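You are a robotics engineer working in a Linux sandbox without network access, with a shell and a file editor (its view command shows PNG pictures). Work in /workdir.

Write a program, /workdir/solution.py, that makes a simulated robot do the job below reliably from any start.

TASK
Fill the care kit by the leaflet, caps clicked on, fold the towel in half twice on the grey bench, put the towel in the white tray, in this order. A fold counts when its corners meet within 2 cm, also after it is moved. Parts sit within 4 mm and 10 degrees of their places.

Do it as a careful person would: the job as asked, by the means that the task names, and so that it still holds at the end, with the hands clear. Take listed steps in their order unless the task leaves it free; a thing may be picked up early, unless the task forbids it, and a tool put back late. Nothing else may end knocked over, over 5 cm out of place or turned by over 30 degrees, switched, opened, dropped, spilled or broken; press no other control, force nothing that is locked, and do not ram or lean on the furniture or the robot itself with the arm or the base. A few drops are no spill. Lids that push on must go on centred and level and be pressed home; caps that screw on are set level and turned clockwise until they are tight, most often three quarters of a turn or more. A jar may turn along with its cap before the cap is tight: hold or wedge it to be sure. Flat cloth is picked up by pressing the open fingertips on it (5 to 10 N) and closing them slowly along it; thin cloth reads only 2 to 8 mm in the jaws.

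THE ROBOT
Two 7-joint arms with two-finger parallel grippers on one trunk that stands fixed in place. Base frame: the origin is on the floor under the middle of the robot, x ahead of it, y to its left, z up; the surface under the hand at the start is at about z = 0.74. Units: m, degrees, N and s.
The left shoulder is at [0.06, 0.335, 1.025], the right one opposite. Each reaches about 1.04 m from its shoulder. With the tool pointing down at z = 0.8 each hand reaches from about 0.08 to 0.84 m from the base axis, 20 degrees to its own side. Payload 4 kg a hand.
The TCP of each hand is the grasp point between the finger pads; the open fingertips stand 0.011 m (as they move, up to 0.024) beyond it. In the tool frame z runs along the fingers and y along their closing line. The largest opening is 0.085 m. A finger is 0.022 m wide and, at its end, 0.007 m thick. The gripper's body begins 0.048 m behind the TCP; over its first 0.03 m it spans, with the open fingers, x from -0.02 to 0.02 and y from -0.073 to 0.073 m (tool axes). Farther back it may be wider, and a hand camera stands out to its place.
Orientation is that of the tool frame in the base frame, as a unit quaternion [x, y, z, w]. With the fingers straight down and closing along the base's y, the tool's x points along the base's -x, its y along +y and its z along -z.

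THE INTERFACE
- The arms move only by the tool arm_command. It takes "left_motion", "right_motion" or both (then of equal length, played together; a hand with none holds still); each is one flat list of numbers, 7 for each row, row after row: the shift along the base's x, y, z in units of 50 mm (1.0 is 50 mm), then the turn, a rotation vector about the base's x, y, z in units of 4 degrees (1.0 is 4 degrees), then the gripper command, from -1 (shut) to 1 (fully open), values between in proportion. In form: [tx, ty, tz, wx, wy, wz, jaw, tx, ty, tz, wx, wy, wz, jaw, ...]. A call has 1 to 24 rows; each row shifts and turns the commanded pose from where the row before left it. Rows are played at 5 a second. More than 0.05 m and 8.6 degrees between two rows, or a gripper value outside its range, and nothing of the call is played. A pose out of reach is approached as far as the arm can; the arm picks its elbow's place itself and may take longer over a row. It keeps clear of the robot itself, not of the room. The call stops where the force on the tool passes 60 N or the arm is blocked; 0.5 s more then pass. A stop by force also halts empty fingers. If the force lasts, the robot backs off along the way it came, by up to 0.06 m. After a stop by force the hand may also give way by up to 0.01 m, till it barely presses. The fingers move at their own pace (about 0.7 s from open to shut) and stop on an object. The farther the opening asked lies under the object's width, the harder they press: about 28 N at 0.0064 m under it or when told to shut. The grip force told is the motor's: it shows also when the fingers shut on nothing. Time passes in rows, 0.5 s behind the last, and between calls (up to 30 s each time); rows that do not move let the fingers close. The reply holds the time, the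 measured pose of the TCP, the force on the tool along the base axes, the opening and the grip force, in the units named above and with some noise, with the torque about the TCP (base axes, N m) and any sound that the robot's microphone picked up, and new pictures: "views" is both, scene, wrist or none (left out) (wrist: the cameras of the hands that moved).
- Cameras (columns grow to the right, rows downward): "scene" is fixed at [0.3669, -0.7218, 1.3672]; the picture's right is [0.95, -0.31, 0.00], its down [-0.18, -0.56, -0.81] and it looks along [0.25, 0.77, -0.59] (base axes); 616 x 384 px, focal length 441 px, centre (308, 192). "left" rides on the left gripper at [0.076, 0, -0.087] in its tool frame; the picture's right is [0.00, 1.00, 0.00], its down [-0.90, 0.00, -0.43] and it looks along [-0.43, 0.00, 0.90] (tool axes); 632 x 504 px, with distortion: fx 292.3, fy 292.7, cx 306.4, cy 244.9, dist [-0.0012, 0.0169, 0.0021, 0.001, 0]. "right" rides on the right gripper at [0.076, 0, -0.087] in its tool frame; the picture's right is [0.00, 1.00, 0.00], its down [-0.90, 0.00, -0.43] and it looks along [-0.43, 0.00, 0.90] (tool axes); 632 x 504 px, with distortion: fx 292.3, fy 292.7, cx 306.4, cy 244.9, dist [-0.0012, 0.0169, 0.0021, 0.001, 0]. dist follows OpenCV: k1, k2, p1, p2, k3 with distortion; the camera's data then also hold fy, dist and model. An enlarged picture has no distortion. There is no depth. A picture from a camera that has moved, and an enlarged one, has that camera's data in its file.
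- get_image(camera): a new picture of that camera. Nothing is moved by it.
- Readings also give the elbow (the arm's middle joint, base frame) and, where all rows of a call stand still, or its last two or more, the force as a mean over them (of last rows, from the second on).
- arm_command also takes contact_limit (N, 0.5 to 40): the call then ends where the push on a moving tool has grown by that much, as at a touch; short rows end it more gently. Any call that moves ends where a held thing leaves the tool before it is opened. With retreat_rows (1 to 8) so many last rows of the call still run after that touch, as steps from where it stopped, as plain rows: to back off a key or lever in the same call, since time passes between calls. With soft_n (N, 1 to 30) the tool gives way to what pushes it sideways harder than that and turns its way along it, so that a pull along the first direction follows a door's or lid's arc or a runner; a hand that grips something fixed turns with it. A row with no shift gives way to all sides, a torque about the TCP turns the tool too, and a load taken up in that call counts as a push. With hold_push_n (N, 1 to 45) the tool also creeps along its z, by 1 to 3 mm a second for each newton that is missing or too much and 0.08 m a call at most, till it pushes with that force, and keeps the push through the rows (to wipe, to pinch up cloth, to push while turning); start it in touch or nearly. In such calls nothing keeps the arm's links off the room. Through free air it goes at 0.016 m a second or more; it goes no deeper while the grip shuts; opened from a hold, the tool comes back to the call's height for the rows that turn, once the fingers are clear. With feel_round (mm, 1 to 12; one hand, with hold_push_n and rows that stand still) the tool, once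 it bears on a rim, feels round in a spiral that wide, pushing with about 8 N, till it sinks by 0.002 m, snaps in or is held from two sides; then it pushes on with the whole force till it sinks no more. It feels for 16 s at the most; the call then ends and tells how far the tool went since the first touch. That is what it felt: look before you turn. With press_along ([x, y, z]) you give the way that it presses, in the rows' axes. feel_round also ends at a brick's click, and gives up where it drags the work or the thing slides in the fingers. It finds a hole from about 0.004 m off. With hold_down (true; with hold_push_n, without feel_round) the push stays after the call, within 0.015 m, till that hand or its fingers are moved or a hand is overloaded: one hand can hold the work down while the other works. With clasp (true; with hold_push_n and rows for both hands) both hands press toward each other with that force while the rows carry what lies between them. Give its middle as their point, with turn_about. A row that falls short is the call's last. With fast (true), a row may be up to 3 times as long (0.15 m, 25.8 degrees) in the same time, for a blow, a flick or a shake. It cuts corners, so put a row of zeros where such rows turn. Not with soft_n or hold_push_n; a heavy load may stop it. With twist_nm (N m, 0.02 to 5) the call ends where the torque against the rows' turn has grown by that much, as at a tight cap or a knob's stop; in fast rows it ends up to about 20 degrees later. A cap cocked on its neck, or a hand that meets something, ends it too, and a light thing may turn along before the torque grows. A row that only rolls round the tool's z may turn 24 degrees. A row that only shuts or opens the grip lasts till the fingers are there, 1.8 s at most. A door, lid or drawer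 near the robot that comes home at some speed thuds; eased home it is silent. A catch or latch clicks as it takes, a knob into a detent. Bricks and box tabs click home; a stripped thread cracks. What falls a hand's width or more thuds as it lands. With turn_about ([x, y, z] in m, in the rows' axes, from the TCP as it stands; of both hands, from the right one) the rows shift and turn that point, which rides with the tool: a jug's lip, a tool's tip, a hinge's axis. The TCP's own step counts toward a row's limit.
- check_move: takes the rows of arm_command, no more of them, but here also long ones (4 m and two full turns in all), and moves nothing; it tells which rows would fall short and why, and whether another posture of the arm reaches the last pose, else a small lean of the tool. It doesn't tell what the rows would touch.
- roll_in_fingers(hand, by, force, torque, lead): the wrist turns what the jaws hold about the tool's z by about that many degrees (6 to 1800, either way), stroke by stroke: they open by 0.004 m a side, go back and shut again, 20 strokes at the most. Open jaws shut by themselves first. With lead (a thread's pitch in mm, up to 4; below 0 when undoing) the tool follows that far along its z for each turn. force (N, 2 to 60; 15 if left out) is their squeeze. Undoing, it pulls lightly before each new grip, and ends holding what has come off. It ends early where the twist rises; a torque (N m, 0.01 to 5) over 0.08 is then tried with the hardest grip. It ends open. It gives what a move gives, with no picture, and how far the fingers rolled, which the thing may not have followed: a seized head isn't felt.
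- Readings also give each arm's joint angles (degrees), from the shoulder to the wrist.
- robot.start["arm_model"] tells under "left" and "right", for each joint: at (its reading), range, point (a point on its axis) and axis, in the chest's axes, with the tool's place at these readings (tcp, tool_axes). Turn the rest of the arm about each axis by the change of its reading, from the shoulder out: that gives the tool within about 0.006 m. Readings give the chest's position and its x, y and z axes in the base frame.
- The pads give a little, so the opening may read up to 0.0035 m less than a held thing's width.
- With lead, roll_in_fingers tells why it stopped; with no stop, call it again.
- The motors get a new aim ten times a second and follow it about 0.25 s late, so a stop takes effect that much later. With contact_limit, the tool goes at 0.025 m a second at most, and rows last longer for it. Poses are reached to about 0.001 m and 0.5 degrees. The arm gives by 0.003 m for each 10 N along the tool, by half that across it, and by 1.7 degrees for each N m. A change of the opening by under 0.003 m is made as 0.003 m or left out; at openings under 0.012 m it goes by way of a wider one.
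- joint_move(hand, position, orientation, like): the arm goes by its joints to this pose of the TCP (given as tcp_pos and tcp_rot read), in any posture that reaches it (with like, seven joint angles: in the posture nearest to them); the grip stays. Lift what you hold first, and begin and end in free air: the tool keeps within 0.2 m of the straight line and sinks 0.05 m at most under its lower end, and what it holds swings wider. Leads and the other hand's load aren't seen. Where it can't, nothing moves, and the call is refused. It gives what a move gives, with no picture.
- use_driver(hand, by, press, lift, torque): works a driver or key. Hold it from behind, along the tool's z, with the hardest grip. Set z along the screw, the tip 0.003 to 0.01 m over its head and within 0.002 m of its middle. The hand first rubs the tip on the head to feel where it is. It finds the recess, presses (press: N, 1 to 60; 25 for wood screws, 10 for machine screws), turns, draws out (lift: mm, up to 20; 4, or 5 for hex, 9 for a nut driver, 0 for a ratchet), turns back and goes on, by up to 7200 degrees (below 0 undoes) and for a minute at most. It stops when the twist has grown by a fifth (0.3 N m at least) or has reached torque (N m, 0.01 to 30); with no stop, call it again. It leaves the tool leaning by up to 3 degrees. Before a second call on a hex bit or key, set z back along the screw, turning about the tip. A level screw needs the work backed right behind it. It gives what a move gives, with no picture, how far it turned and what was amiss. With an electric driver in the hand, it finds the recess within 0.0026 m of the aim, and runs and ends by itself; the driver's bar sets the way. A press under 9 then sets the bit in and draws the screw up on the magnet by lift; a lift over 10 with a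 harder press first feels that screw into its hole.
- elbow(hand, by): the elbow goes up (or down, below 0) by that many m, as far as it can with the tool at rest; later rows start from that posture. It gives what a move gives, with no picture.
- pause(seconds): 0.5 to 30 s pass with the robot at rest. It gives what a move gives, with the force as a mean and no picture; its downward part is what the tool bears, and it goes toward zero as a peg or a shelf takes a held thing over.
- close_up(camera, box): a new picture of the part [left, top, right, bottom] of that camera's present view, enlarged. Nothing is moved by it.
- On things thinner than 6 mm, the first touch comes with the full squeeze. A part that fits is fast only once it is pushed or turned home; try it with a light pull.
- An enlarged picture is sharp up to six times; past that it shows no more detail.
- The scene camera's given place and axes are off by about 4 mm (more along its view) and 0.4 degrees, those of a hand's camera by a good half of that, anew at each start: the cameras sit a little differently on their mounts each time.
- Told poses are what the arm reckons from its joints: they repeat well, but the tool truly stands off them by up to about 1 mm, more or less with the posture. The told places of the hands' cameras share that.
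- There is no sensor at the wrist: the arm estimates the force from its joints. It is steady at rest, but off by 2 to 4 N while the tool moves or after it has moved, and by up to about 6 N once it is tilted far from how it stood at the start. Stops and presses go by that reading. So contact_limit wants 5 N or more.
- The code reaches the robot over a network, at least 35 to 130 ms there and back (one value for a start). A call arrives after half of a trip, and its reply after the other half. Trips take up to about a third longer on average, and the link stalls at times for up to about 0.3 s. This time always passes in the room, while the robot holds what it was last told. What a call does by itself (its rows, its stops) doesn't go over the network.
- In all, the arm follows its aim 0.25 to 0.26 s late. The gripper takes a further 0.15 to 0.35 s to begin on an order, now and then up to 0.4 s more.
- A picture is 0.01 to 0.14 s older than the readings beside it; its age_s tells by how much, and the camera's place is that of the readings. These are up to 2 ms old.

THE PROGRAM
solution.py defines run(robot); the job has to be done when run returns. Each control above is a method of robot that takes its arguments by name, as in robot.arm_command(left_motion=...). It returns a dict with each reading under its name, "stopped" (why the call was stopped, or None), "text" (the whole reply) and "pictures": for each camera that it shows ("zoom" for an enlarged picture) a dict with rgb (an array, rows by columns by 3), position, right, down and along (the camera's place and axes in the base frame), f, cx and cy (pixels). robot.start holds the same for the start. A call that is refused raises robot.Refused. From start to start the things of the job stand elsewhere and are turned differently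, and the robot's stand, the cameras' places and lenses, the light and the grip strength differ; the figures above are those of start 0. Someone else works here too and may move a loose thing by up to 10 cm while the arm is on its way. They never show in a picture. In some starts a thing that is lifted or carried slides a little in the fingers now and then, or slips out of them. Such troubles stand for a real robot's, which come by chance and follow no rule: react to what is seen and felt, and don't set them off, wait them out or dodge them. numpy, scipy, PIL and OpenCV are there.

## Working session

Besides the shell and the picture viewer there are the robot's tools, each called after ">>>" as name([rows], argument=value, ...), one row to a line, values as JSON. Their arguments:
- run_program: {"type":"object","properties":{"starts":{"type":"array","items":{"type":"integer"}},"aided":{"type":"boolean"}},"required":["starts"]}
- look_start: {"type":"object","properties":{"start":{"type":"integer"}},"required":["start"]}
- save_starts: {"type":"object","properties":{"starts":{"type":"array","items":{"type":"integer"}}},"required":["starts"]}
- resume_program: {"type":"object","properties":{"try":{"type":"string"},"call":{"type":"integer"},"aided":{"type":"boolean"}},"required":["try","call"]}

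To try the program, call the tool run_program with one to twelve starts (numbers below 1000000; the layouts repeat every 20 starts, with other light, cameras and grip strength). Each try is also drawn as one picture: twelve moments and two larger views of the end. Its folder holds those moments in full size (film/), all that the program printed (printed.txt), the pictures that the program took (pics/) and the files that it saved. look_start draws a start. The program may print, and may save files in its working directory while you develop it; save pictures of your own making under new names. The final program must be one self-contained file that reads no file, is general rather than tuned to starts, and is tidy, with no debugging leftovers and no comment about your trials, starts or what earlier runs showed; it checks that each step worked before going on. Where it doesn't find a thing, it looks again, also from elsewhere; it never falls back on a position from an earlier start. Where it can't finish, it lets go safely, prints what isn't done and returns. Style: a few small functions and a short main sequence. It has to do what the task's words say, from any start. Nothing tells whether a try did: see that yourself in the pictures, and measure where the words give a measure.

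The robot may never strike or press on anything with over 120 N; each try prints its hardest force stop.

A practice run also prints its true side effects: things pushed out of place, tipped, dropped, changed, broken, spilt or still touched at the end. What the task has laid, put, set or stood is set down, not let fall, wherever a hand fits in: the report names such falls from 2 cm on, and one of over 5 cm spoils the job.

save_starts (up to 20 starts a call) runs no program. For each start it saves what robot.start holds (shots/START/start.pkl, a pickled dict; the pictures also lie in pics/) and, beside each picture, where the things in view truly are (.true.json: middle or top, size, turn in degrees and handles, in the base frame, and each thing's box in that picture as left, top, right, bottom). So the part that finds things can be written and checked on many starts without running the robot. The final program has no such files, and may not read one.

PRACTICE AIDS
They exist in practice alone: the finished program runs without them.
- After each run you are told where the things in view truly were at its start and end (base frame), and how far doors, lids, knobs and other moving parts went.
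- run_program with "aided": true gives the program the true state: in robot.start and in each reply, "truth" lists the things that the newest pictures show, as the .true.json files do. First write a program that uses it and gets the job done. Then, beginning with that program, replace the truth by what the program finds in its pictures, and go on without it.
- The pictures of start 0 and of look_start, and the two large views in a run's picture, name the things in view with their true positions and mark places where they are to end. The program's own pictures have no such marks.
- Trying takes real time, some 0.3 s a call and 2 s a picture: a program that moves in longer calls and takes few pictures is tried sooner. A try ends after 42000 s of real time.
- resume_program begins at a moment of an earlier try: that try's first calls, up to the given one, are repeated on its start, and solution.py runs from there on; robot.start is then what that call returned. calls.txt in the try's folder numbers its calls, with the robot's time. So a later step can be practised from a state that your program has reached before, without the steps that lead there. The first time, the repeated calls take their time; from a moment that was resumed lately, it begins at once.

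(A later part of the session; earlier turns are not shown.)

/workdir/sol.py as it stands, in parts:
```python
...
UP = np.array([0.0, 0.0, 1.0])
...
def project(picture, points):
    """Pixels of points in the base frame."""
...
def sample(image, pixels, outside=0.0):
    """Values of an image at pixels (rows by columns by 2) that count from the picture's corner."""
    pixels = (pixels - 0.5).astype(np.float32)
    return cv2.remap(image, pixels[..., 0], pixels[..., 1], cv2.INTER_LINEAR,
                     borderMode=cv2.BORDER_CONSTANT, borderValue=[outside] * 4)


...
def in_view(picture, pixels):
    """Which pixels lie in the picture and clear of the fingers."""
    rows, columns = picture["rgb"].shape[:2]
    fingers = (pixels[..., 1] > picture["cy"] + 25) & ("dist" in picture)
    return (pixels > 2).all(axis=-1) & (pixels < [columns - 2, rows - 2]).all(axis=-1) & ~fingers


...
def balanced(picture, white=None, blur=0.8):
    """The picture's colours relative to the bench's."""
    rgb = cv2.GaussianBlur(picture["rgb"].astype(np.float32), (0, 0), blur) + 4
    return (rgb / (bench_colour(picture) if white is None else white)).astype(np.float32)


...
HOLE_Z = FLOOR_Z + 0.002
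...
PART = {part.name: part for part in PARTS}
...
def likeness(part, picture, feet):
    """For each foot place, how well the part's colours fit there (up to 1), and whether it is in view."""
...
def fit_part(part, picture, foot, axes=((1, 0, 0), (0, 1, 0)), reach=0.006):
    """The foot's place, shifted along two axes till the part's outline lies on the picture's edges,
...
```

```bash
cd /workdir; ls runs/086_start517; ls runs/086_start517/pics | grep png | tr '\n' ' '; cat mont.py; cat make_final.py; cat build.sh
```

```text
calls.txt
film
film.png
pics
printed.txt
solution.py
000_left.png 000_right.png 000_scene.png 001_right.png 002_right.png 004_right.png 005_right.png 006_right.png 008_right.png 009_right.png 012_right.png 015_right.png 020_right.png 021_right.png 024_right.png 027_right.png 032_right.png 033_right.png 036_right.png 038_right.png 043_right.png 045_right.png 047_right.png 050_right.png 055_right.png 057_right.png 059_right.png 062_right.png 069_right.png 071_right.png 073_right.png 074_right.png 075_right.png 077_right.png 078_right.png 079_right.png 082_right.png 084_right.png 090_right.png 091_right.png 094_right.png 096_right.png 102_right.png 108_right.png 109_right.png 111_right.png 113_right.png 119_right.png 125_right.png 126_right.png 128_right.png 131_right.png 136_right.png 137_right.png 140_right.png 142_right.png 144_right.png 145_right.png 147_right.png 148_right.png 149_right.png 150_right.png 151_right.png 154_right.png 156_right.png 158_right.png 159_right.png 160_right.png 162_right.png 163_right.png 164_right.png 165_right.png 167_right.png 170_right.png 172_right.png 173_right.png 174_right.png 175_right.png 176_right.png 177_right.png 179_right.png 181_right.png 183_right.png 185_right.png 186_right.png 188_right.png 189_right.png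 190_right.png 191_right.png 192_right.png 194_right.png 197_right.png 199_right.png 200_right.png 201_right.png 202_right.png 203_right.png 204_right.png 206_right.png 208_right.png 210_right.png 212_right.png 213_right.png 214_right.png 216_right.png 217_right.png 218_right.png import sys
from PIL import Image, ImageDraw
run, ncols, width = sys.argv[1], int(sys.argv[2]), int(sys.argv[3])
names = sys.argv[4:]
ims = []
for n in names:
    box = None
    if ":" in n:
        n, b = n.split(":"); box = tuple(map(int, b.split(",")))
    r = run
    if "/" in n:
        r, n = n.split("/")
    im = Image.open(f"runs/{r}/pics/{n}.png").convert("RGB")
    if box: im = im.crop(box)
    im = im.resize((width, int(width * im.height / im.width)), Image.LANCZOS)
    ImageDraw.Draw(im).text((4, 4), r[-3:] + " " + n, fill=(255, 255, 0))
    ims.append(im)
h = max(i.height for i in ims)
out = Image.new("RGB", (ncols * width, h * -(-len(ims) // ncols)))
for k, im in enumerate(ims):
    out.paste(im, (k % ncols * width, k // ncols * h))
out.save("viz/a.png")
"""sol.py without the development lines -> final.py"""
import re, subprocess, ast, sys
subprocess.run('./build.sh')
s=open('sol.py').read()
s=s.replace('''    def note(self, part, shift):
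        pass

''','')
s=s.replace('''            self.checked = self.robot.check_move(**motions)["text"]
            return "short" not in self.checked
''','''            return "short" not in self.robot.check_move(**motions)["text"]
''')
s=s.replace('except self.robot.Refused as why:\n            print("   now refused", why)\n','except self.robot.Refused:\n')
s=s.replace('except Spoilt as trouble:\n                print("SPOILT", trouble)\n','except Spoilt:\n')
keep=('Not done','Beginning anew')
s=''.join(l for l in s.splitlines(True) if not(re.match(r'\s*(print\(|self\.note\()',l) and not any(k in l for k in keep)))
tree=ast.parse(s)
for f in ast.walk(tree):
    if isinstance(f,ast.FunctionDef):
        st={n.id for n in ast.walk(f) if isinstance(n,ast.Name) and isinstance(n.ctx,ast.Store)}
        ld={n.id for n in ast.walk(f) if isinstance(n,ast.Name) and isinstance(n.ctx,ast.Load)}
        un=(st|{a.arg for a in f.args.args})-ld-{'_','self'}
        if un: print('unused in',f.name,un)
names=[n.name for n in ast.walk(tree) if isinstance(n,(ast.FunctionDef,ast.ClassDef))]+[t.id for n in tree.body if isinstance(n,ast.Assign) for u in n.targets for t in ast.walk(u) if isinstance(t,ast.Name)]
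print('never used:',[n for n in names if len(re.findall(r'\b'+n+r'\b',s))<2 and n not in('run','__init__')])
open('final.py','w').write(s); print(len(s.splitlines()),'lines; longest',max(map(len,s.splitlines())))
#!/bin/sh
cd /workdir; cat src/[a-z]_*.py > sol.py
```

```bash
cd /workdir && cat src/a_base.py
```

```text
"""Fill the care kit, fold the towel twice and lay it in the tray."""
import collections
import itertools

import cv2
import numpy as np
from scipy import ndimage
from scipy.optimize import least_squares
from scipy.spatial.transform import Rotation

HANDS = ("left", "right")
SIDE = {"left": 1.0, "right": -1.0}
SHOULDER = {"left": np.array([0.06, 0.335, 1.025]), "right": np.array([0.06, -0.335, 1.025])}
WRIST_TO_TCP = 0.31
ARM_FOLDED, ARM_REACH = 0.262, 0.715
UPPER_ARM, FOREARM = 0.42, 0.315
OPEN = 0.085
BENCH_Z = 0.74
CAMERA_IN_TOOL = np.array([0.076, 0.0, -0.087])
CAMERA_PITCH = 25.5
UP = np.array([0.0, 0.0, 1.0])
FINGERS_DOWN = Rotation.from_quat([0.0, 1.0, 0.0, 0.0])
FELL_SHORT = "the arm fell short"
STEPS = ("fill the kit", "fold the towel twice", "put the towel in the tray")


class Failed(Exception):
    """A step of the job cannot be finished."""


# ---------------------------------------------------------------- geometry

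def unit(v):
    return np.asarray(v, float) / max(np.linalg.norm(v), 1e-9)


def heading(degrees):
    return np.array([np.cos(np.radians(degrees)), np.sin(np.radians(degrees))])


def bearing(v):
    return float(np.degrees(np.arctan2(v[1], v[0])))


def wrap(degrees):
    return (degrees + 180.0) % 360.0 - 180.0


def across(v):
    return np.array([-v[1], v[0]])


def from_frame(frame, xy):
    """Base-frame places of points that are given in a frame (x, y, yaw)."""
    xy = np.asarray(xy, float)
    return frame[:2] + xy[..., :1] * heading(frame[2]) + xy[..., 1:2] * heading(frame[2] + 90)


def to_frame(frame, xy):
    return (np.asarray(xy)[..., :2] - frame[:2]) @ np.array([heading(frame[2]), heading(frame[2] + 90)]).T


def at_height(xy, z):
    xy = np.asarray(xy, float)[..., :2]
    return np.concatenate([xy, np.broadcast_to(z, xy.shape[:-1])[..., None]], axis=-1)


# ---------------------------------------------------------------- motion
# A pose is [x, y, z, yaw, lean x, lean y, opening]. The yaw is not wrapped, so that it also
# says which way round the wrist turns; at 180 the camera is on the far side of the hand.
# The lean is the horizontal direction, in degrees, that the fingers point to.

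def pose(position, yaw, lean=(0.0, 0.0), opening=OPEN):
    return np.array([*position, yaw, *lean, opening], float)


def changed(p, shift=(0.0, 0.0, 0.0), z=None, opening=None):
    p = p.copy()
    p[:3] += shift
    p[2] = p[2] if z is None else z
    p[6] = p[6] if opening is None else opening
    return p


def rotation(p):
    lean = Rotation.from_rotvec([p[5], -p[4], 0.0], degrees=True)
    return lean * Rotation.from_euler("z", p[3], degrees=True) * FINGERS_DOWN


def finger_length(opening):
    """How far the fingertips stand beyond the TCP; the linkage pushes them out as it shuts."""
    return np.sqrt(0.0575 ** 2 - (opening / 2 - 0.0055) ** 2) - 0.033


def fingertip(p, side=0.0):
    """The point between the fingertips or, with a side, the end of that pad."""
    return p[:3] + rotation(p).apply([0.0, side * p[6] / 2, finger_length(p[6])])


def easy_yaw(hand, xy):
    """The yaw at which the last joint is in the middle of its range."""
    return 180.0 + bearing(np.asarray(xy)[:2] - SHOULDER[hand][:2])


def stretch(hand, p, shifts=0.0):
    """Distance from the shoulder to the wrist, also with the pose shifted."""
    return np.linalg.norm(p[:3] + shifts - WRIST_TO_TCP * rotation(p).apply(UP) - SHOULDER[hand], axis=-1)


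def at_ease(hand, p):
    """Whether the arm reaches a pose without standing its upper arm on end."""
    return ARM_FOLDED + 0.01 < stretch(hand, p) < ARM_REACH and stretch(hand, p, -UPPER_ARM * UP) > FOREARM + 0.03


def within_reach(hand, p, outward=None):
    """The pose, with the fingers leant away from the shoulder or toward it as far as the arm needs."""
    p = p.copy()
    outward = unit(p[:2] - SHOULDER[hand][:2]) if outward is None else outward
    for _ in range(45):
        p[4:6] += outward * (int(stretch(hand, p) > ARM_REACH) - int(stretch(hand, p) < ARM_FOLDED))
    return p


def rows(start, path):
    """The rows of arm_command that lead from a pose through the poses of a path."""
    numbers = []
    for last, p in zip([start, *path], path):
        turn = (rotation(p) * rotation(last).inv()).as_rotvec(degrees=True)
        numbers += [*(p[:3] - last[:3]) / 0.05, *turn / 4, np.clip(2 * p[6] / OPEN - 1, -1, 1)]
    return [float(v) for v in numbers]


class Arms:
    """Keeps the commanded pose of both hands and turns poses into rows."""

    def __init__(self, robot):
        self.robot = robot
        self.reply = robot.start
        self.pose = {}
        self.snaps = 0
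        self.mount = {hand: np.zeros(6) for hand in HANDS}
        for hand in HANDS:
            yaw = easy_yaw(hand, self.position(hand)) - SIDE[hand] * self.reply[hand + "_joint angles"][6]
            self.pose[hand] = pose(self.position(hand), yaw, opening=min(self.width(hand), OPEN))
            self.sync(hand)

    def position(self, hand):
        return np.array(self.reply[hand + "_tcp_pos"])

    def force(self, hand):
        return np.array(self.reply[hand + "_force"])

    def width(self, hand):
        return self.reply[hand + "_gripper_width"]

    def sync(self, hand):
        """Take the measured pose as the commanded one."""
        old = self.pose[hand]
        turn = Rotation.from_quat(self.reply[hand + "_tcp_rot"])
        along = turn.apply(UP)
        lean = unit(along[:2]) * np.degrees(np.arccos(min(-along[2], 1.0)))
        rest = rotation(pose(UP, 0.0, lean)).inv() * turn
        yaw = -bearing(rest.apply([1.0, 0.0, 0.0]))
        self.pose[hand] = pose(self.position(hand), old[3] + wrap(yaw - old[3]), lean, old[6])

    def send(self, paths, options):
        """One call with a pose a row for each hand in paths. Returns why it did not get to their end, if so."""
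        self.reply = self.robot.arm_command(**{h + "_motion": rows(self.pose[h], path) for h, path in paths.items()}, **options)
        self.pose.update({h: path[-1].copy() for h, path in paths.items()})
        self.snaps += "snap" in self.reply["text"]
        why = self.reply["stopped"] or (FELL_SHORT if any(map(self.astray, paths)) else None)
        for hand in paths if why else ():
            self.sync(hand)
        return why

    def play(self, paths, **options):
        """Play paths of any length; an arm that falls short gets a second try."""
        for first in range(0, len(next(iter(paths.values()))), 24):
            part = {h: path[first:first + 24] for h, path in paths.items()}
            why = self.send(part, options)
            if why == FELL_SHORT:
                print("   short", {h: ((self.pose[h] - path[-1])[:6] * [1000, 1000, 1000, 1, 1, 1]).round().tolist() for h, path in part.items()})
                again = self.lines([{h: path[-1] for h, path in part.items()}], 0.03, 2)
                why = self.send({h: path[:24] for h, path in again.items()}, options)
            if why:
                return why
        return None

    def astray(self, hand):
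        """Whether the hand is off its commanded pose without pressing on something."""
        turn = Rotation.from_quat(self.reply[hand + "_tcp_rot"]) * rotation(self.pose[hand]).inv()
        off = np.linalg.norm(self.position(hand) - self.pose[hand][:3]) > 0.008 or turn.magnitude() > np.radians(6)
        return off and np.linalg.norm(self.force(hand)) < 9

    def lines(self, goals, step, rest):
        """Paths that go straight through the goals, each a dict of poses by hand, then stand for rest rows."""
        paths = {hand: [self.pose[hand]] for hand in goals[0]}
        for goal in goals:
            spans = [np.abs(goal[hand] - path[-1]) for hand, path in paths.items()]
            count = max(max(np.linalg.norm(s[:3]) / step, (s[3] + np.linalg.norm(s[4:6])) / 8.4) for s in spans)
            for hand, path in paths.items():
                path += list(np.linspace(path[-1], goal[hand], max(int(np.ceil(count - 1e-6)), 1) + 1)[1:])
        return {hand: path[1:] + path[-1:] * rest for hand, path in paths.items()}

    def move(self, *goals, step=0.04, rest=0, **options):
        return self.play(self.lines(goals, step, rest), **options)

    def go(self, hand, *poses, **options):
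        return self.move(*[{hand: p} for p in poses], **options)

    def reaches(self, *goals):
        """Whether the hands could go straight through the goals, eight at the most."""
        motions = {}
        for hand in goals[0]:
            nodes = [self.pose[hand]] + [goal[hand] for goal in goals]
            motions[hand + "_motion"] = rows(nodes[0], [p for a, b in zip(nodes, nodes[1:]) for p in np.linspace(a, b, 4)[1:]])
        try:
            self.checked = self.robot.check_move(**motions)["text"]
            return "short" not in self.checked
        except self.robot.Refused:
            return False

    def twisted(self, hand):
        """Whether the arm has wound itself round its shoulder or has turned its wrist over."""
        joints, p = self.reply[hand + "_joint angles"], self.pose[hand]
        toward = -SIDE[hand] * bearing(p[:3] - WRIST_TO_TCP * rotation(p).apply(UP) - SHOULDER[hand])
        return joints[1] < 0 or abs(joints[0] - toward) > 75 or joints[5] < 0

    def untwist(self, hand, p=None):
        """If the arm is twisted, go by its joints to a pose, or to the present one, in the usual posture."""
        if not self.twisted(hand):
            return
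        p = self.pose[hand] if p is None else p
        wrist = p[:3] - WRIST_TO_TCP * rotation(p).apply(UP)
        like = [-SIDE[hand] * bearing(wrist - SHOULDER[hand]) - 15, 25, -25, 100, 10, 60, SIDE[hand] * (easy_yaw(hand, wrist) - p[3])]
        print("untwist", hand, self.reply[hand + "_joint angles"])
        try:
            self.reply = self.robot.joint_move(hand=hand, position=p[:3].tolist(), orientation=rotation(p).as_quat().tolist(),
                                               like=[float(np.clip(j, -170, 170)) for j in like])
        except self.robot.Refused as why:
            print("   now refused", why)
            return
        print("   now", self.reply[hand + "_joint angles"], self.reply["t"])
        self.pose[hand] = changed(p, opening=self.pose[hand][6])
        self.sync(hand)

    def seen(self, hand):
        """The hand's picture from the end of the last move."""
        picture = self.reply.get("pictures", {}).get(hand) or self.robot.get_image(camera=hand)["pictures"][hand]
        return remounted(picture, self.mount[hand])

    def close_up(self, hand, picture, point, half):
        """An enlarged picture of what lies within half of a point in the hand's present picture."""
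        size = np.clip(half * picture["f"] / np.linalg.norm(point - picture["position"]), 40, 200) * np.array([1.25, 1.0])
        middle = np.clip(project(picture, point), size, picture["rgb"].shape[1::-1] - size)
        reply = self.robot.close_up(camera=hand, box=[int(v) for v in (*middle - size, *middle + size)])
        return remounted(reply["pictures"]["zoom"], self.mount[hand])


# ---------------------------------------------------------------- pictures

def project(picture, points):
    """Pixels of points in the base frame."""
    d = np.asarray(points, float) - picture["position"]
    depth = np.maximum(d @ picture["along"], 1e-3)
    x, y = d @ picture["right"] / depth, d @ picture["down"] / depth
    if "dist" in picture:
        k1, k2, p1, p2, k3 = picture["dist"]
        r2 = np.minimum(x * x + y * y, 4.0)
        gain = 1 + r2 * (k1 + r2 * (k2 + r2 * k3))
        x, y = (x * gain + 2 * p1 * x * y + p2 * (r2 + 2 * x * x),
                y * gain + p1 * (r2 + 2 * y * y) + 2 * p2 * x * y)
    return np.stack([picture["cx"] + picture["f"] * x, picture["cy"] + picture.get("fy", picture["f"]) * y], axis=-1)


def triangulate(pictures, pixels, guess):
    """The point that is seen at a pixel of each picture, and by how much the lines of sight miss it."""
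    def misses(point):
        return np.concatenate([(project(p, point) - pixel) / p["f"] * np.linalg.norm(guess - p["position"]) for p, pixel in zip(pictures, pixels)])

    fit = least_squares(misses, guess, method="lm")
    return fit.x, np.abs(fit.fun).max()


def sample(image, pixels, outside=0.0):
    """Values of an image at pixels (rows by columns by 2) that count from the picture's corner."""
    pixels = (pixels - 0.5).astype(np.float32)
    return cv2.remap(image, pixels[..., 0], pixels[..., 1], cv2.INTER_LINEAR,
                     borderMode=cv2.BORDER_CONSTANT, borderValue=[outside] * 4)


class Plan:
    """A square grid on a level plane; the first index runs along x, the second along y."""

    def __init__(self, centre, half, cell, z):
        self.cell, self.z = cell, z
        self.size = 2 * int(round(half / cell)) + 1
        self.origin = np.asarray(centre, float)[:2] - cell * (self.size // 2)
        self.points = at_height(self.place(np.moveaxis(np.indices((self.size, self.size)), 0, -1)), z)

    def place(self, index):
        return self.origin + self.cell * np.asarray(index)

    def index(self, xy):
        return (np.asarray(xy)[..., :2] - self.origin) / self.cell

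    def draw(self, picture, image, outside=0.0):
        return sample(image, project(picture, self.points), outside)


def remounted(picture, mount):
    """The picture with its camera shifted and turned in its own axes."""
    axes = np.array([picture["right"], picture["down"], picture["along"]])
    right, down, along = Rotation.from_rotvec(mount[3:]).as_matrix().T @ axes
    return dict(picture, position=picture["position"] + mount[:3] @ axes, right=right, down=down, along=along)


def in_view(picture, pixels):
    """Which pixels lie in the picture and clear of the fingers."""
    rows, columns = picture["rgb"].shape[:2]
    fingers = (pixels[..., 1] > picture["cy"] + 25) & ("dist" in picture)
    return (pixels > 2).all(axis=-1) & (pixels < [columns - 2, rows - 2]).all(axis=-1) & ~fingers


def steps_seen(picture, frame, model, reach):
    """Where the steps from dark to light of a model (rows of x, y, z and the way to the light side) are seen:
    model points, pixels and normals in m a pixel. Also how many of the model's points were in view."""
    model = np.array(model)
    points = at_height(from_frame(frame, model), model[:, 2])
    outward = at_height(from_frame(frame * [0, 0, 1], model[:, 3:]), 0.0)
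    offsets = np.linspace(-reach, reach, 41)
    lines = project(picture, points[:, None] + offsets[:, None] * outward[:, None])
    rise = np.gradient(sample(cv2.GaussianBlur(picture["rgb"].mean(axis=2), (0, 0), 0.7), lines), offsets, axis=1)
    peak = rise.argmax(axis=1)
    weight = np.maximum(rise - 0.5 * rise.max(axis=1, keepdims=True), 0) * (np.abs(offsets - offsets[peak, None]) < 0.0015)
    found = points + outward * (weight @ offsets / (weight.sum(axis=1) + 1e-9))[:, None]
    pixels = project(picture, found)
    tangent = project(picture, found + 0.001 * np.cross(outward, UP)) - pixels
    scale = np.linalg.norm(found - picture["position"], axis=1) / picture["f"] / (np.linalg.norm(tangent, axis=1) + 1e-9)
    visible = in_view(picture, lines).all(axis=1)
    seen = visible & (peak > 1) & (peak < 39) & (rise.max(axis=1) > 12 * np.percentile(picture["rgb"][::8, ::8], 80))
    return model[seen, :3], pixels[seen], (tangent[:, ::-1] * [-1, 1] * scale[:, None])[seen], visible.sum()


def fit_edges(model_of, pictures, frame, mount, reach):
    """The frame of a thing with straight edges, the camera's mounting error (refined only from
    several pictures), and the share of the edges in view that agree with them."""
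    steps = np.diag([0.001, 0.001, 0.4, 0.001, 0.001, 0.001, 0.003, 0.003, 0.003])[:9 if len(pictures) > 1 else 3]
    state = np.r_[frame, mount]
    for width in (reach, max(reach / 2, 0.003), 0.003, 0.002):
        edges = [steps_seen(remounted(p, state[3:]), state[:3], model_of(state[:3], p["position"]), width) for p in pictures]

        def gaps(trial):
            return 1000 * np.concatenate([
                ((project(remounted(picture, trial[3:]), at_height(from_frame(trial, model), model[:, 2])) - pixels) * normals).sum(axis=1)
                for picture, (model, pixels, normals, _) in zip(pictures, edges)])

        def misfit(change):
            trial, soft = state + change @ steps, 200 * width
            return np.r_[soft * np.arctan(gaps(trial) / soft), 0.2 * change[:3], 500 * trial[3:6], 400 * trial[6:]]

        state = state + least_squares(misfit, np.zeros(len(steps)), max_nfev=15).x @ steps
    return state[:3], state[3:], np.sum(np.abs(gaps(state)) < 1.5) / (sum(edge[3] for edge in edges) + 15)


def bench_colour(picture):
    """The colour of the commonest plain, nearly grey surface in a picture."""
    rgb = cv2.GaussianBlur(picture["rgb"].astype(np.float32), (0, 0), 2)[::4, ::4].reshape(-1, 3) + 4
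    tint = np.log(rgb[:, [0, 2]] / rgb[:, [1]])
    grey = (np.abs(tint).max(axis=1) < 0.28) & (rgb[:, 1] > 0.5 * np.percentile(rgb[:, 1], 90))
    if grey.sum() < 50:
        return np.full(3, 160.0)
    votes, *edges = np.histogram2d(*tint[grey].T, bins=56, range=[[-0.28, 0.28]] * 2)
    peak = np.unravel_index(ndimage.gaussian_filter(votes, 1.0).argmax(), votes.shape)
    mode = np.array([edge[k] + 0.005 for edge, k in zip(edges, peak)])
    return np.median(rgb[grey & (np.abs(tint - mode).max(axis=1) < 0.04)], axis=0)


def balanced(picture, white=None, blur=0.8):
    """The picture's colours relative to the bench's."""
    rgb = cv2.GaussianBlur(picture["rgb"].astype(np.float32), (0, 0), blur) + 4
    return (rgb / (bench_colour(picture) if white is None else white)).astype(np.float32)


def view_pose(target, distance, yaw, lean=0.0, off_axis=0.0, opening=OPEN):
    """A pose whose camera has the target off_axis degrees above the middle of its picture.
    The fingers lean toward the camera's side by lean degrees."""
    p = pose(UP, yaw, -lean * heading(yaw), opening)
    angle = np.radians(CAMERA_PITCH - off_axis)
    p[:3] = target - rotation(p).apply(CAMERA_IN_TOOL + distance * np.array([-np.sin(angle), 0.0, np.cos(angle)]))
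    return p
```

```bash
cd /workdir && cat runs/086_start517/pics/218_right.json; echo; cat kl.py | head -30; python3 mont.py 086_start517 4 400 059_right 062_right 069_right 071_right 073_right 074_right 075_right 077_right 078_right 079_right 082_right 084_right 090_right 091_right 216_right 218_right
```

```text
{"position": [0.5595, -0.2141, 0.9845], "right": [0.3568, -0.9342, 0.0023], "down": [-0.8413, -0.3203, 0.4355], "along": [-0.4062, -0.1574, -0.9002], "f": 292.3, "cx": 306.4, "cy": 244.9, "fy": 292.7, "dist": [-0.0012, 0.0169, 0.0021, 0.001, 0], "model": "radial", "age_s": 0.1}
"""kl.py RUN START: compact kit log, from the first trouble on"""
import sys,re
for s in sys.argv[2:]:
    L=open(f'runs/{sys.argv[1]}_start{s}/log.txt').read().split('\n'); out=[]; last=None; seen=[]
    for l in L:
        if l.startswith(('  see','  tray','  grip','  route','  aim','  above','survey','  felt','  found','  hollow','  MOVED','    [')) : continue
        l=l.replace(', ',',')
        l=re.sub(r'lane (\S+) .* (\S+)$',lambda m:f'lane {m.group(1)} {m.group(2)[:3]}',l)
        l=re.sub(r'shift (\S+) (\S+) \[.* (\S+) *\]',r'shift \1 \2 \3',l).strip()
        if l.startswith('STATE'):
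            k=l.split(' true')[1]; k=(l.split()[1],k,'WRONG' in l)
            if k in seen: continue
            seen.append(k); l='\n  '+l[6:]+'\n'
        out.append(l[:140])
    print('=====',s); print('; '.join(out).replace('\n; ','\n').replace('; \n','\n').replace('\n\n','\n'))
```

View /workdir/viz/a.png

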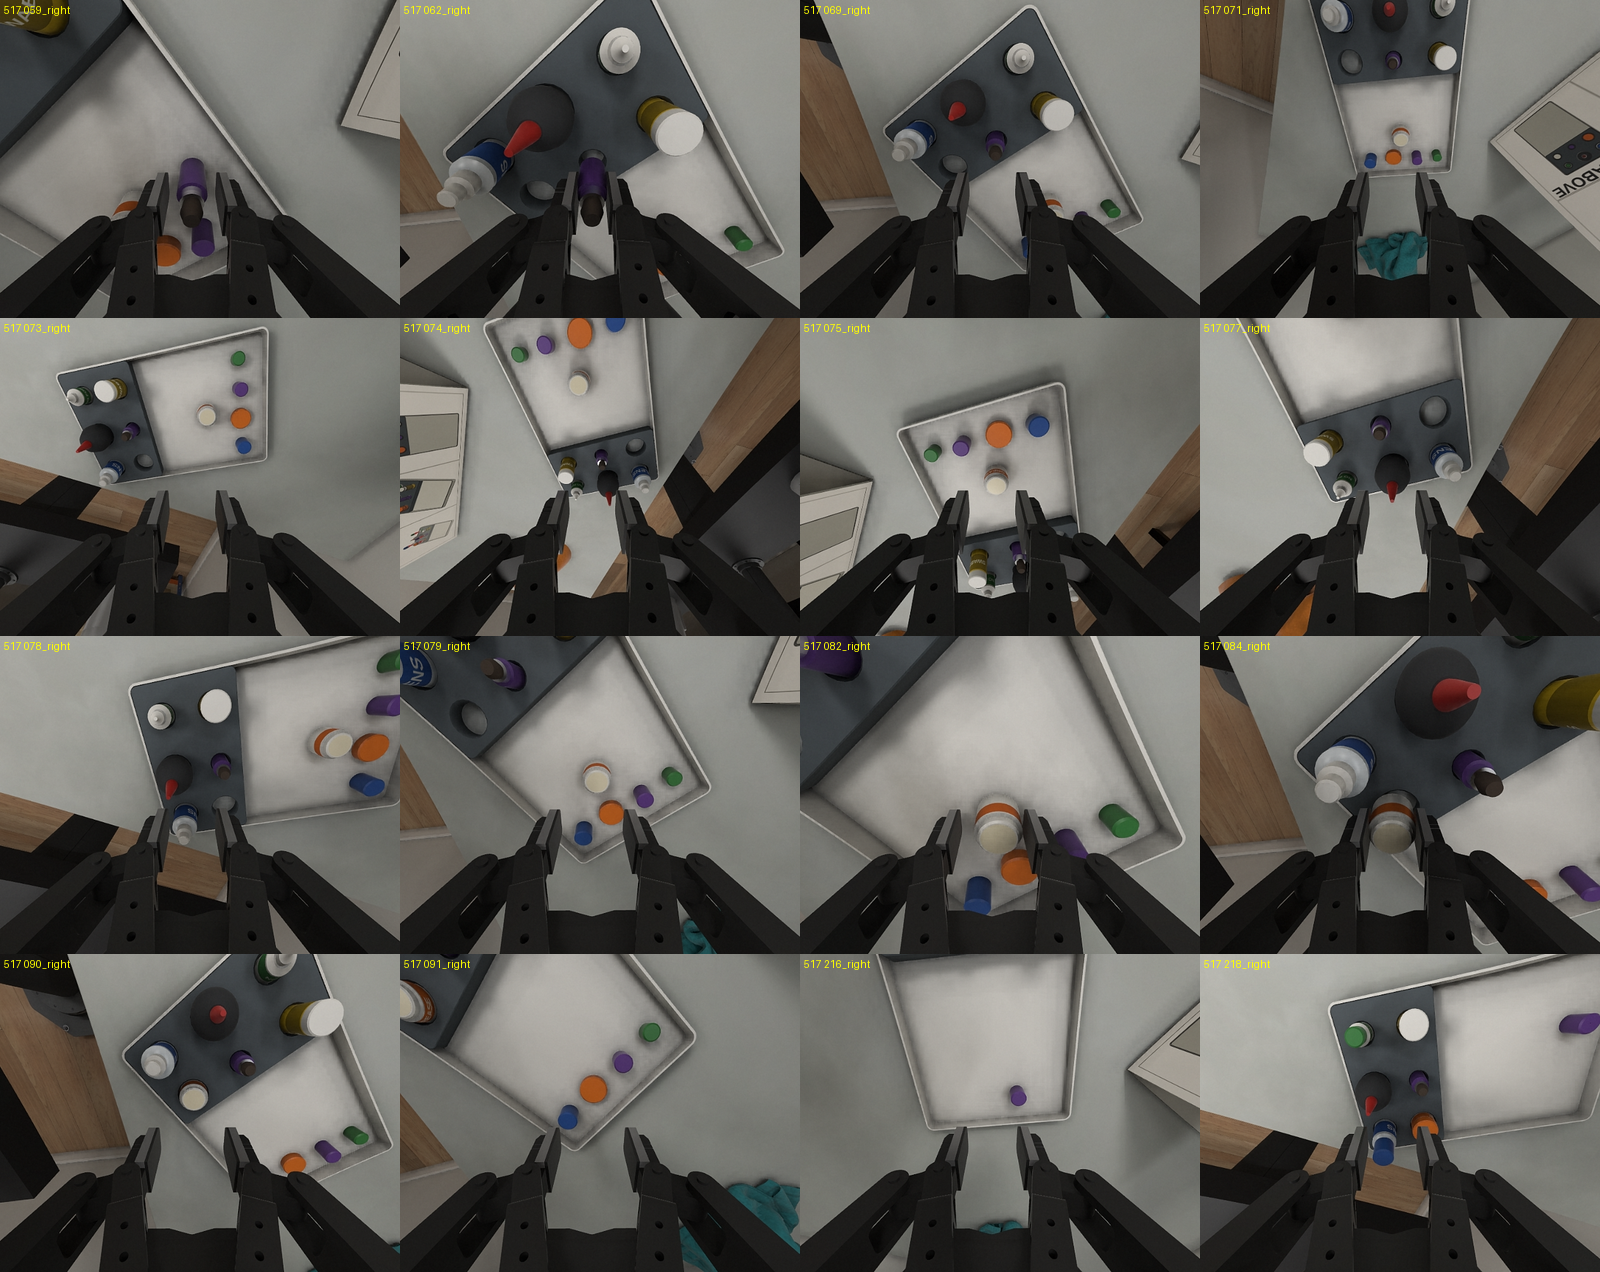

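```bash
cd /workdir && ./build.sh && cat > t73.py <<'EOF'
import sys, json, glob, numpy as np
from PIL import Image
import sol
from sol import *
def pic(run,n):
    d=json.load(open(f'runs/{run}/pics/{n}.json')); d={k:(np.array(v) if isinstance(v,list) else v) for k,v in d.items()}
    d['rgb']=np.array(Image.open(f'runs/{run}/pics/{n}.png').convert('RGB')); return d
if __name__=='__main__':
    run='086_start517'
    part=PART['brush']
    foot0=np.array([0.508,-0.268,HOLE_Z])
    for n in [69,71,73,74,77,78,90,131,136,137,140,142,144,145,147,148,149,150,151,154,156,158,159,160,162,163,164,165,208,210,212,213,214,217,218]:
        p=pic(run,f'{n:03d}_right')
        if not in_view(p,project(p,foot0+0.03*UP)): continue
        foot,edges=fit_part(part,p,foot0)
        like=likeness(part,p,foot[None])[0][0]
        px=project(p,foot0+np.array([[0,0,0.028],[0,0,0.057]]))
        b=balanced(p,blur=0.6)
        print(n,((foot-foot0)*1000).round(1),'edges',round(float(edges),2),'like',round(float(like),2),'top',sample(b,px[None])[0][1].round(2), {c:round(float(sample(p['maps'][c],px[None])[0][1]),2) for c in('black','white')})
EOF
python3 t73.py
```

```text
69 [-1.7 -1.8  0. ] edges 0.4 like 0.29 top [0.38 0.33 0.3 ] {'black': 0.75, 'white': 0.14}
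71 [-1.5 -3.9  0. ] edges 0.51 like 0.3 top [0.46 0.41 0.37] {'black': 0.09, 'white': 0.49}
73 [-3.1  0.9  0. ] edges 0.38 like 0.37 top [0.43 0.37 0.34] {'black': 0.28, 'white': 0.32}
74 [ 3.5 -0.7  0. ] edges 0.32 like 0.18 top [0.38 0.33 0.31] {'black': 0.75, 'white': 0.16}
77 [1.4 0.8 0. ] edges 0.47 like 0.54 top [0.37 0.31 0.29] {'black': 0.85, 'white': 0.05}
78 [-2.   0.3  0. ] edges 0.38 like 0.38 top [0.37 0.32 0.29] {'black': 0.81, 'white': 0.08}
90 [-2.2 -2.1  0. ] edges 0.45 like 0.28 top [0.41 0.36 0.32] {'black': 0.45, 'white': 0.22}
131 [-1.8 -0.3  0. ] edges 0.45 like 0.42 top [0.35 0.3  0.28] {'black': 0.96, 'white': 0.02}
136 [-2.1 -0.2  0. ] edges 0.45 like 0.45 top [0.37 0.31 0.28] {'black': 0.85, 'white': 0.04}
137 [-0.8  1.2  0. ] edges 0.42 like 0.47 top [0.35 0.3  0.28] {'black': 0.95, 'white': 0.01}
142 [-0.9  1.2  0. ] edges 0.4 like 0.48 top [0.35 0.31 0.27] {'black': 0.99, 'white': 0.0}
144 [ 2.6 -0.6  0. ] edges 0.31 like 0.31 top [0.39 0.34 0.32] {'black': 0.64, 'white': 0.28}
145 [-1.2  2.2  0. ] edges 0.33 like 0.41 top [0.38 0.32 0.3 ] {'black': 0.76, 'white': 0.11}
147 [-3.2 -2.3  0. ] edges 0.41 like 0.31 top [0.45 0.39 0.36] {'black': 0.15, 'white': 0.43}
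148 [-1.9 -1.6  0. ] edges 0.38 like 0.36 top [0.45 0.38 0.36] {'black': 0.14, 'white': 0.33}
149 [-2.2 -2.   0. ] edges 0.39 like 0.28 top [0.38 0.32 0.3 ] {'black': 0.7, 'white': 0.12}
150 [-1.4  1.1  0. ] edges 0.42 like 0.56 top [0.34 0.29 0.27] {'black': 1.0, 'white': 0.0}
151 [-1.   1.4  0. ] edges 0.42 like 0.5 top [0.36 0.31 0.28] {'black': 0.94, 'white': 0.03}
156 [-1.1  1.4  0. ] edges 0.39 like 0.47 top [0.35 0.3  0.27] {'black': 1.0, 'white': 0.0}
158 [2.7 0.5 0. ] edges 0.31 like 0.3 top [0.38 0.33 0.31] {'black': 0.72, 'white': 0.18}
159 [-2.3  2.2  0. ] edges 0.41 like 0.45 top [0.43 0.37 0.35] {'black': 0.29, 'white': 0.36}
160 [-1.6 -3.5  0. ] edges 0.48 like 0.3 top [0.46 0.39 0.37] {'black': 0.08, 'white': 0.41}
163 [-2.  -2.3  0. ] edges 0.41 like 0.26 top [0.38 0.33 0.3 ] {'black': 0.75, 'white': 0.12}
164 [-1.6  0.9  0. ] edges 0.39 like 0.45 top [0.34 0.29 0.27] {'black': 1.0, 'white': 0.0}
165 [-1.   1.4  0. ] edges 0.41 like 0.5 top [0.35 0.3  0.28] {'black': 0.96, 'white': 0.01}
210 [-1.   1.3  0. ] edges 0.42 like 0.5 top [0.36 0.3  0.28] {'black': 0.93, 'white': 0.03}
212 [1.5 1.5 0. ] edges 0.34 like 0.37 top [0.37 0.32 0.3 ] {'black': 0.84, 'white': 0.1}
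213 [-3.8  1.4  0. ] edges 0.34 like 0.39 top [0.44 0.37 0.35] {'black': 0.27, 'white': 0.35}
214 [-1.4 -3.8  0. ] edges 0.51 like 0.32 top [0.44 0.38 0.36] {'black': 0.24, 'white': 0.49}
217 [-1.5 -3.1  0. ] edges 0.44 like 0.26 top [0.38 0.33 0.3 ] {'black': 0.73, 'white': 0.1}
218 [-2.1  0.2  0. ] edges 0.37 like 0.38 top [0.37 0.32 0.3 ] {'black': 0.78, 'white': 0.11}
```

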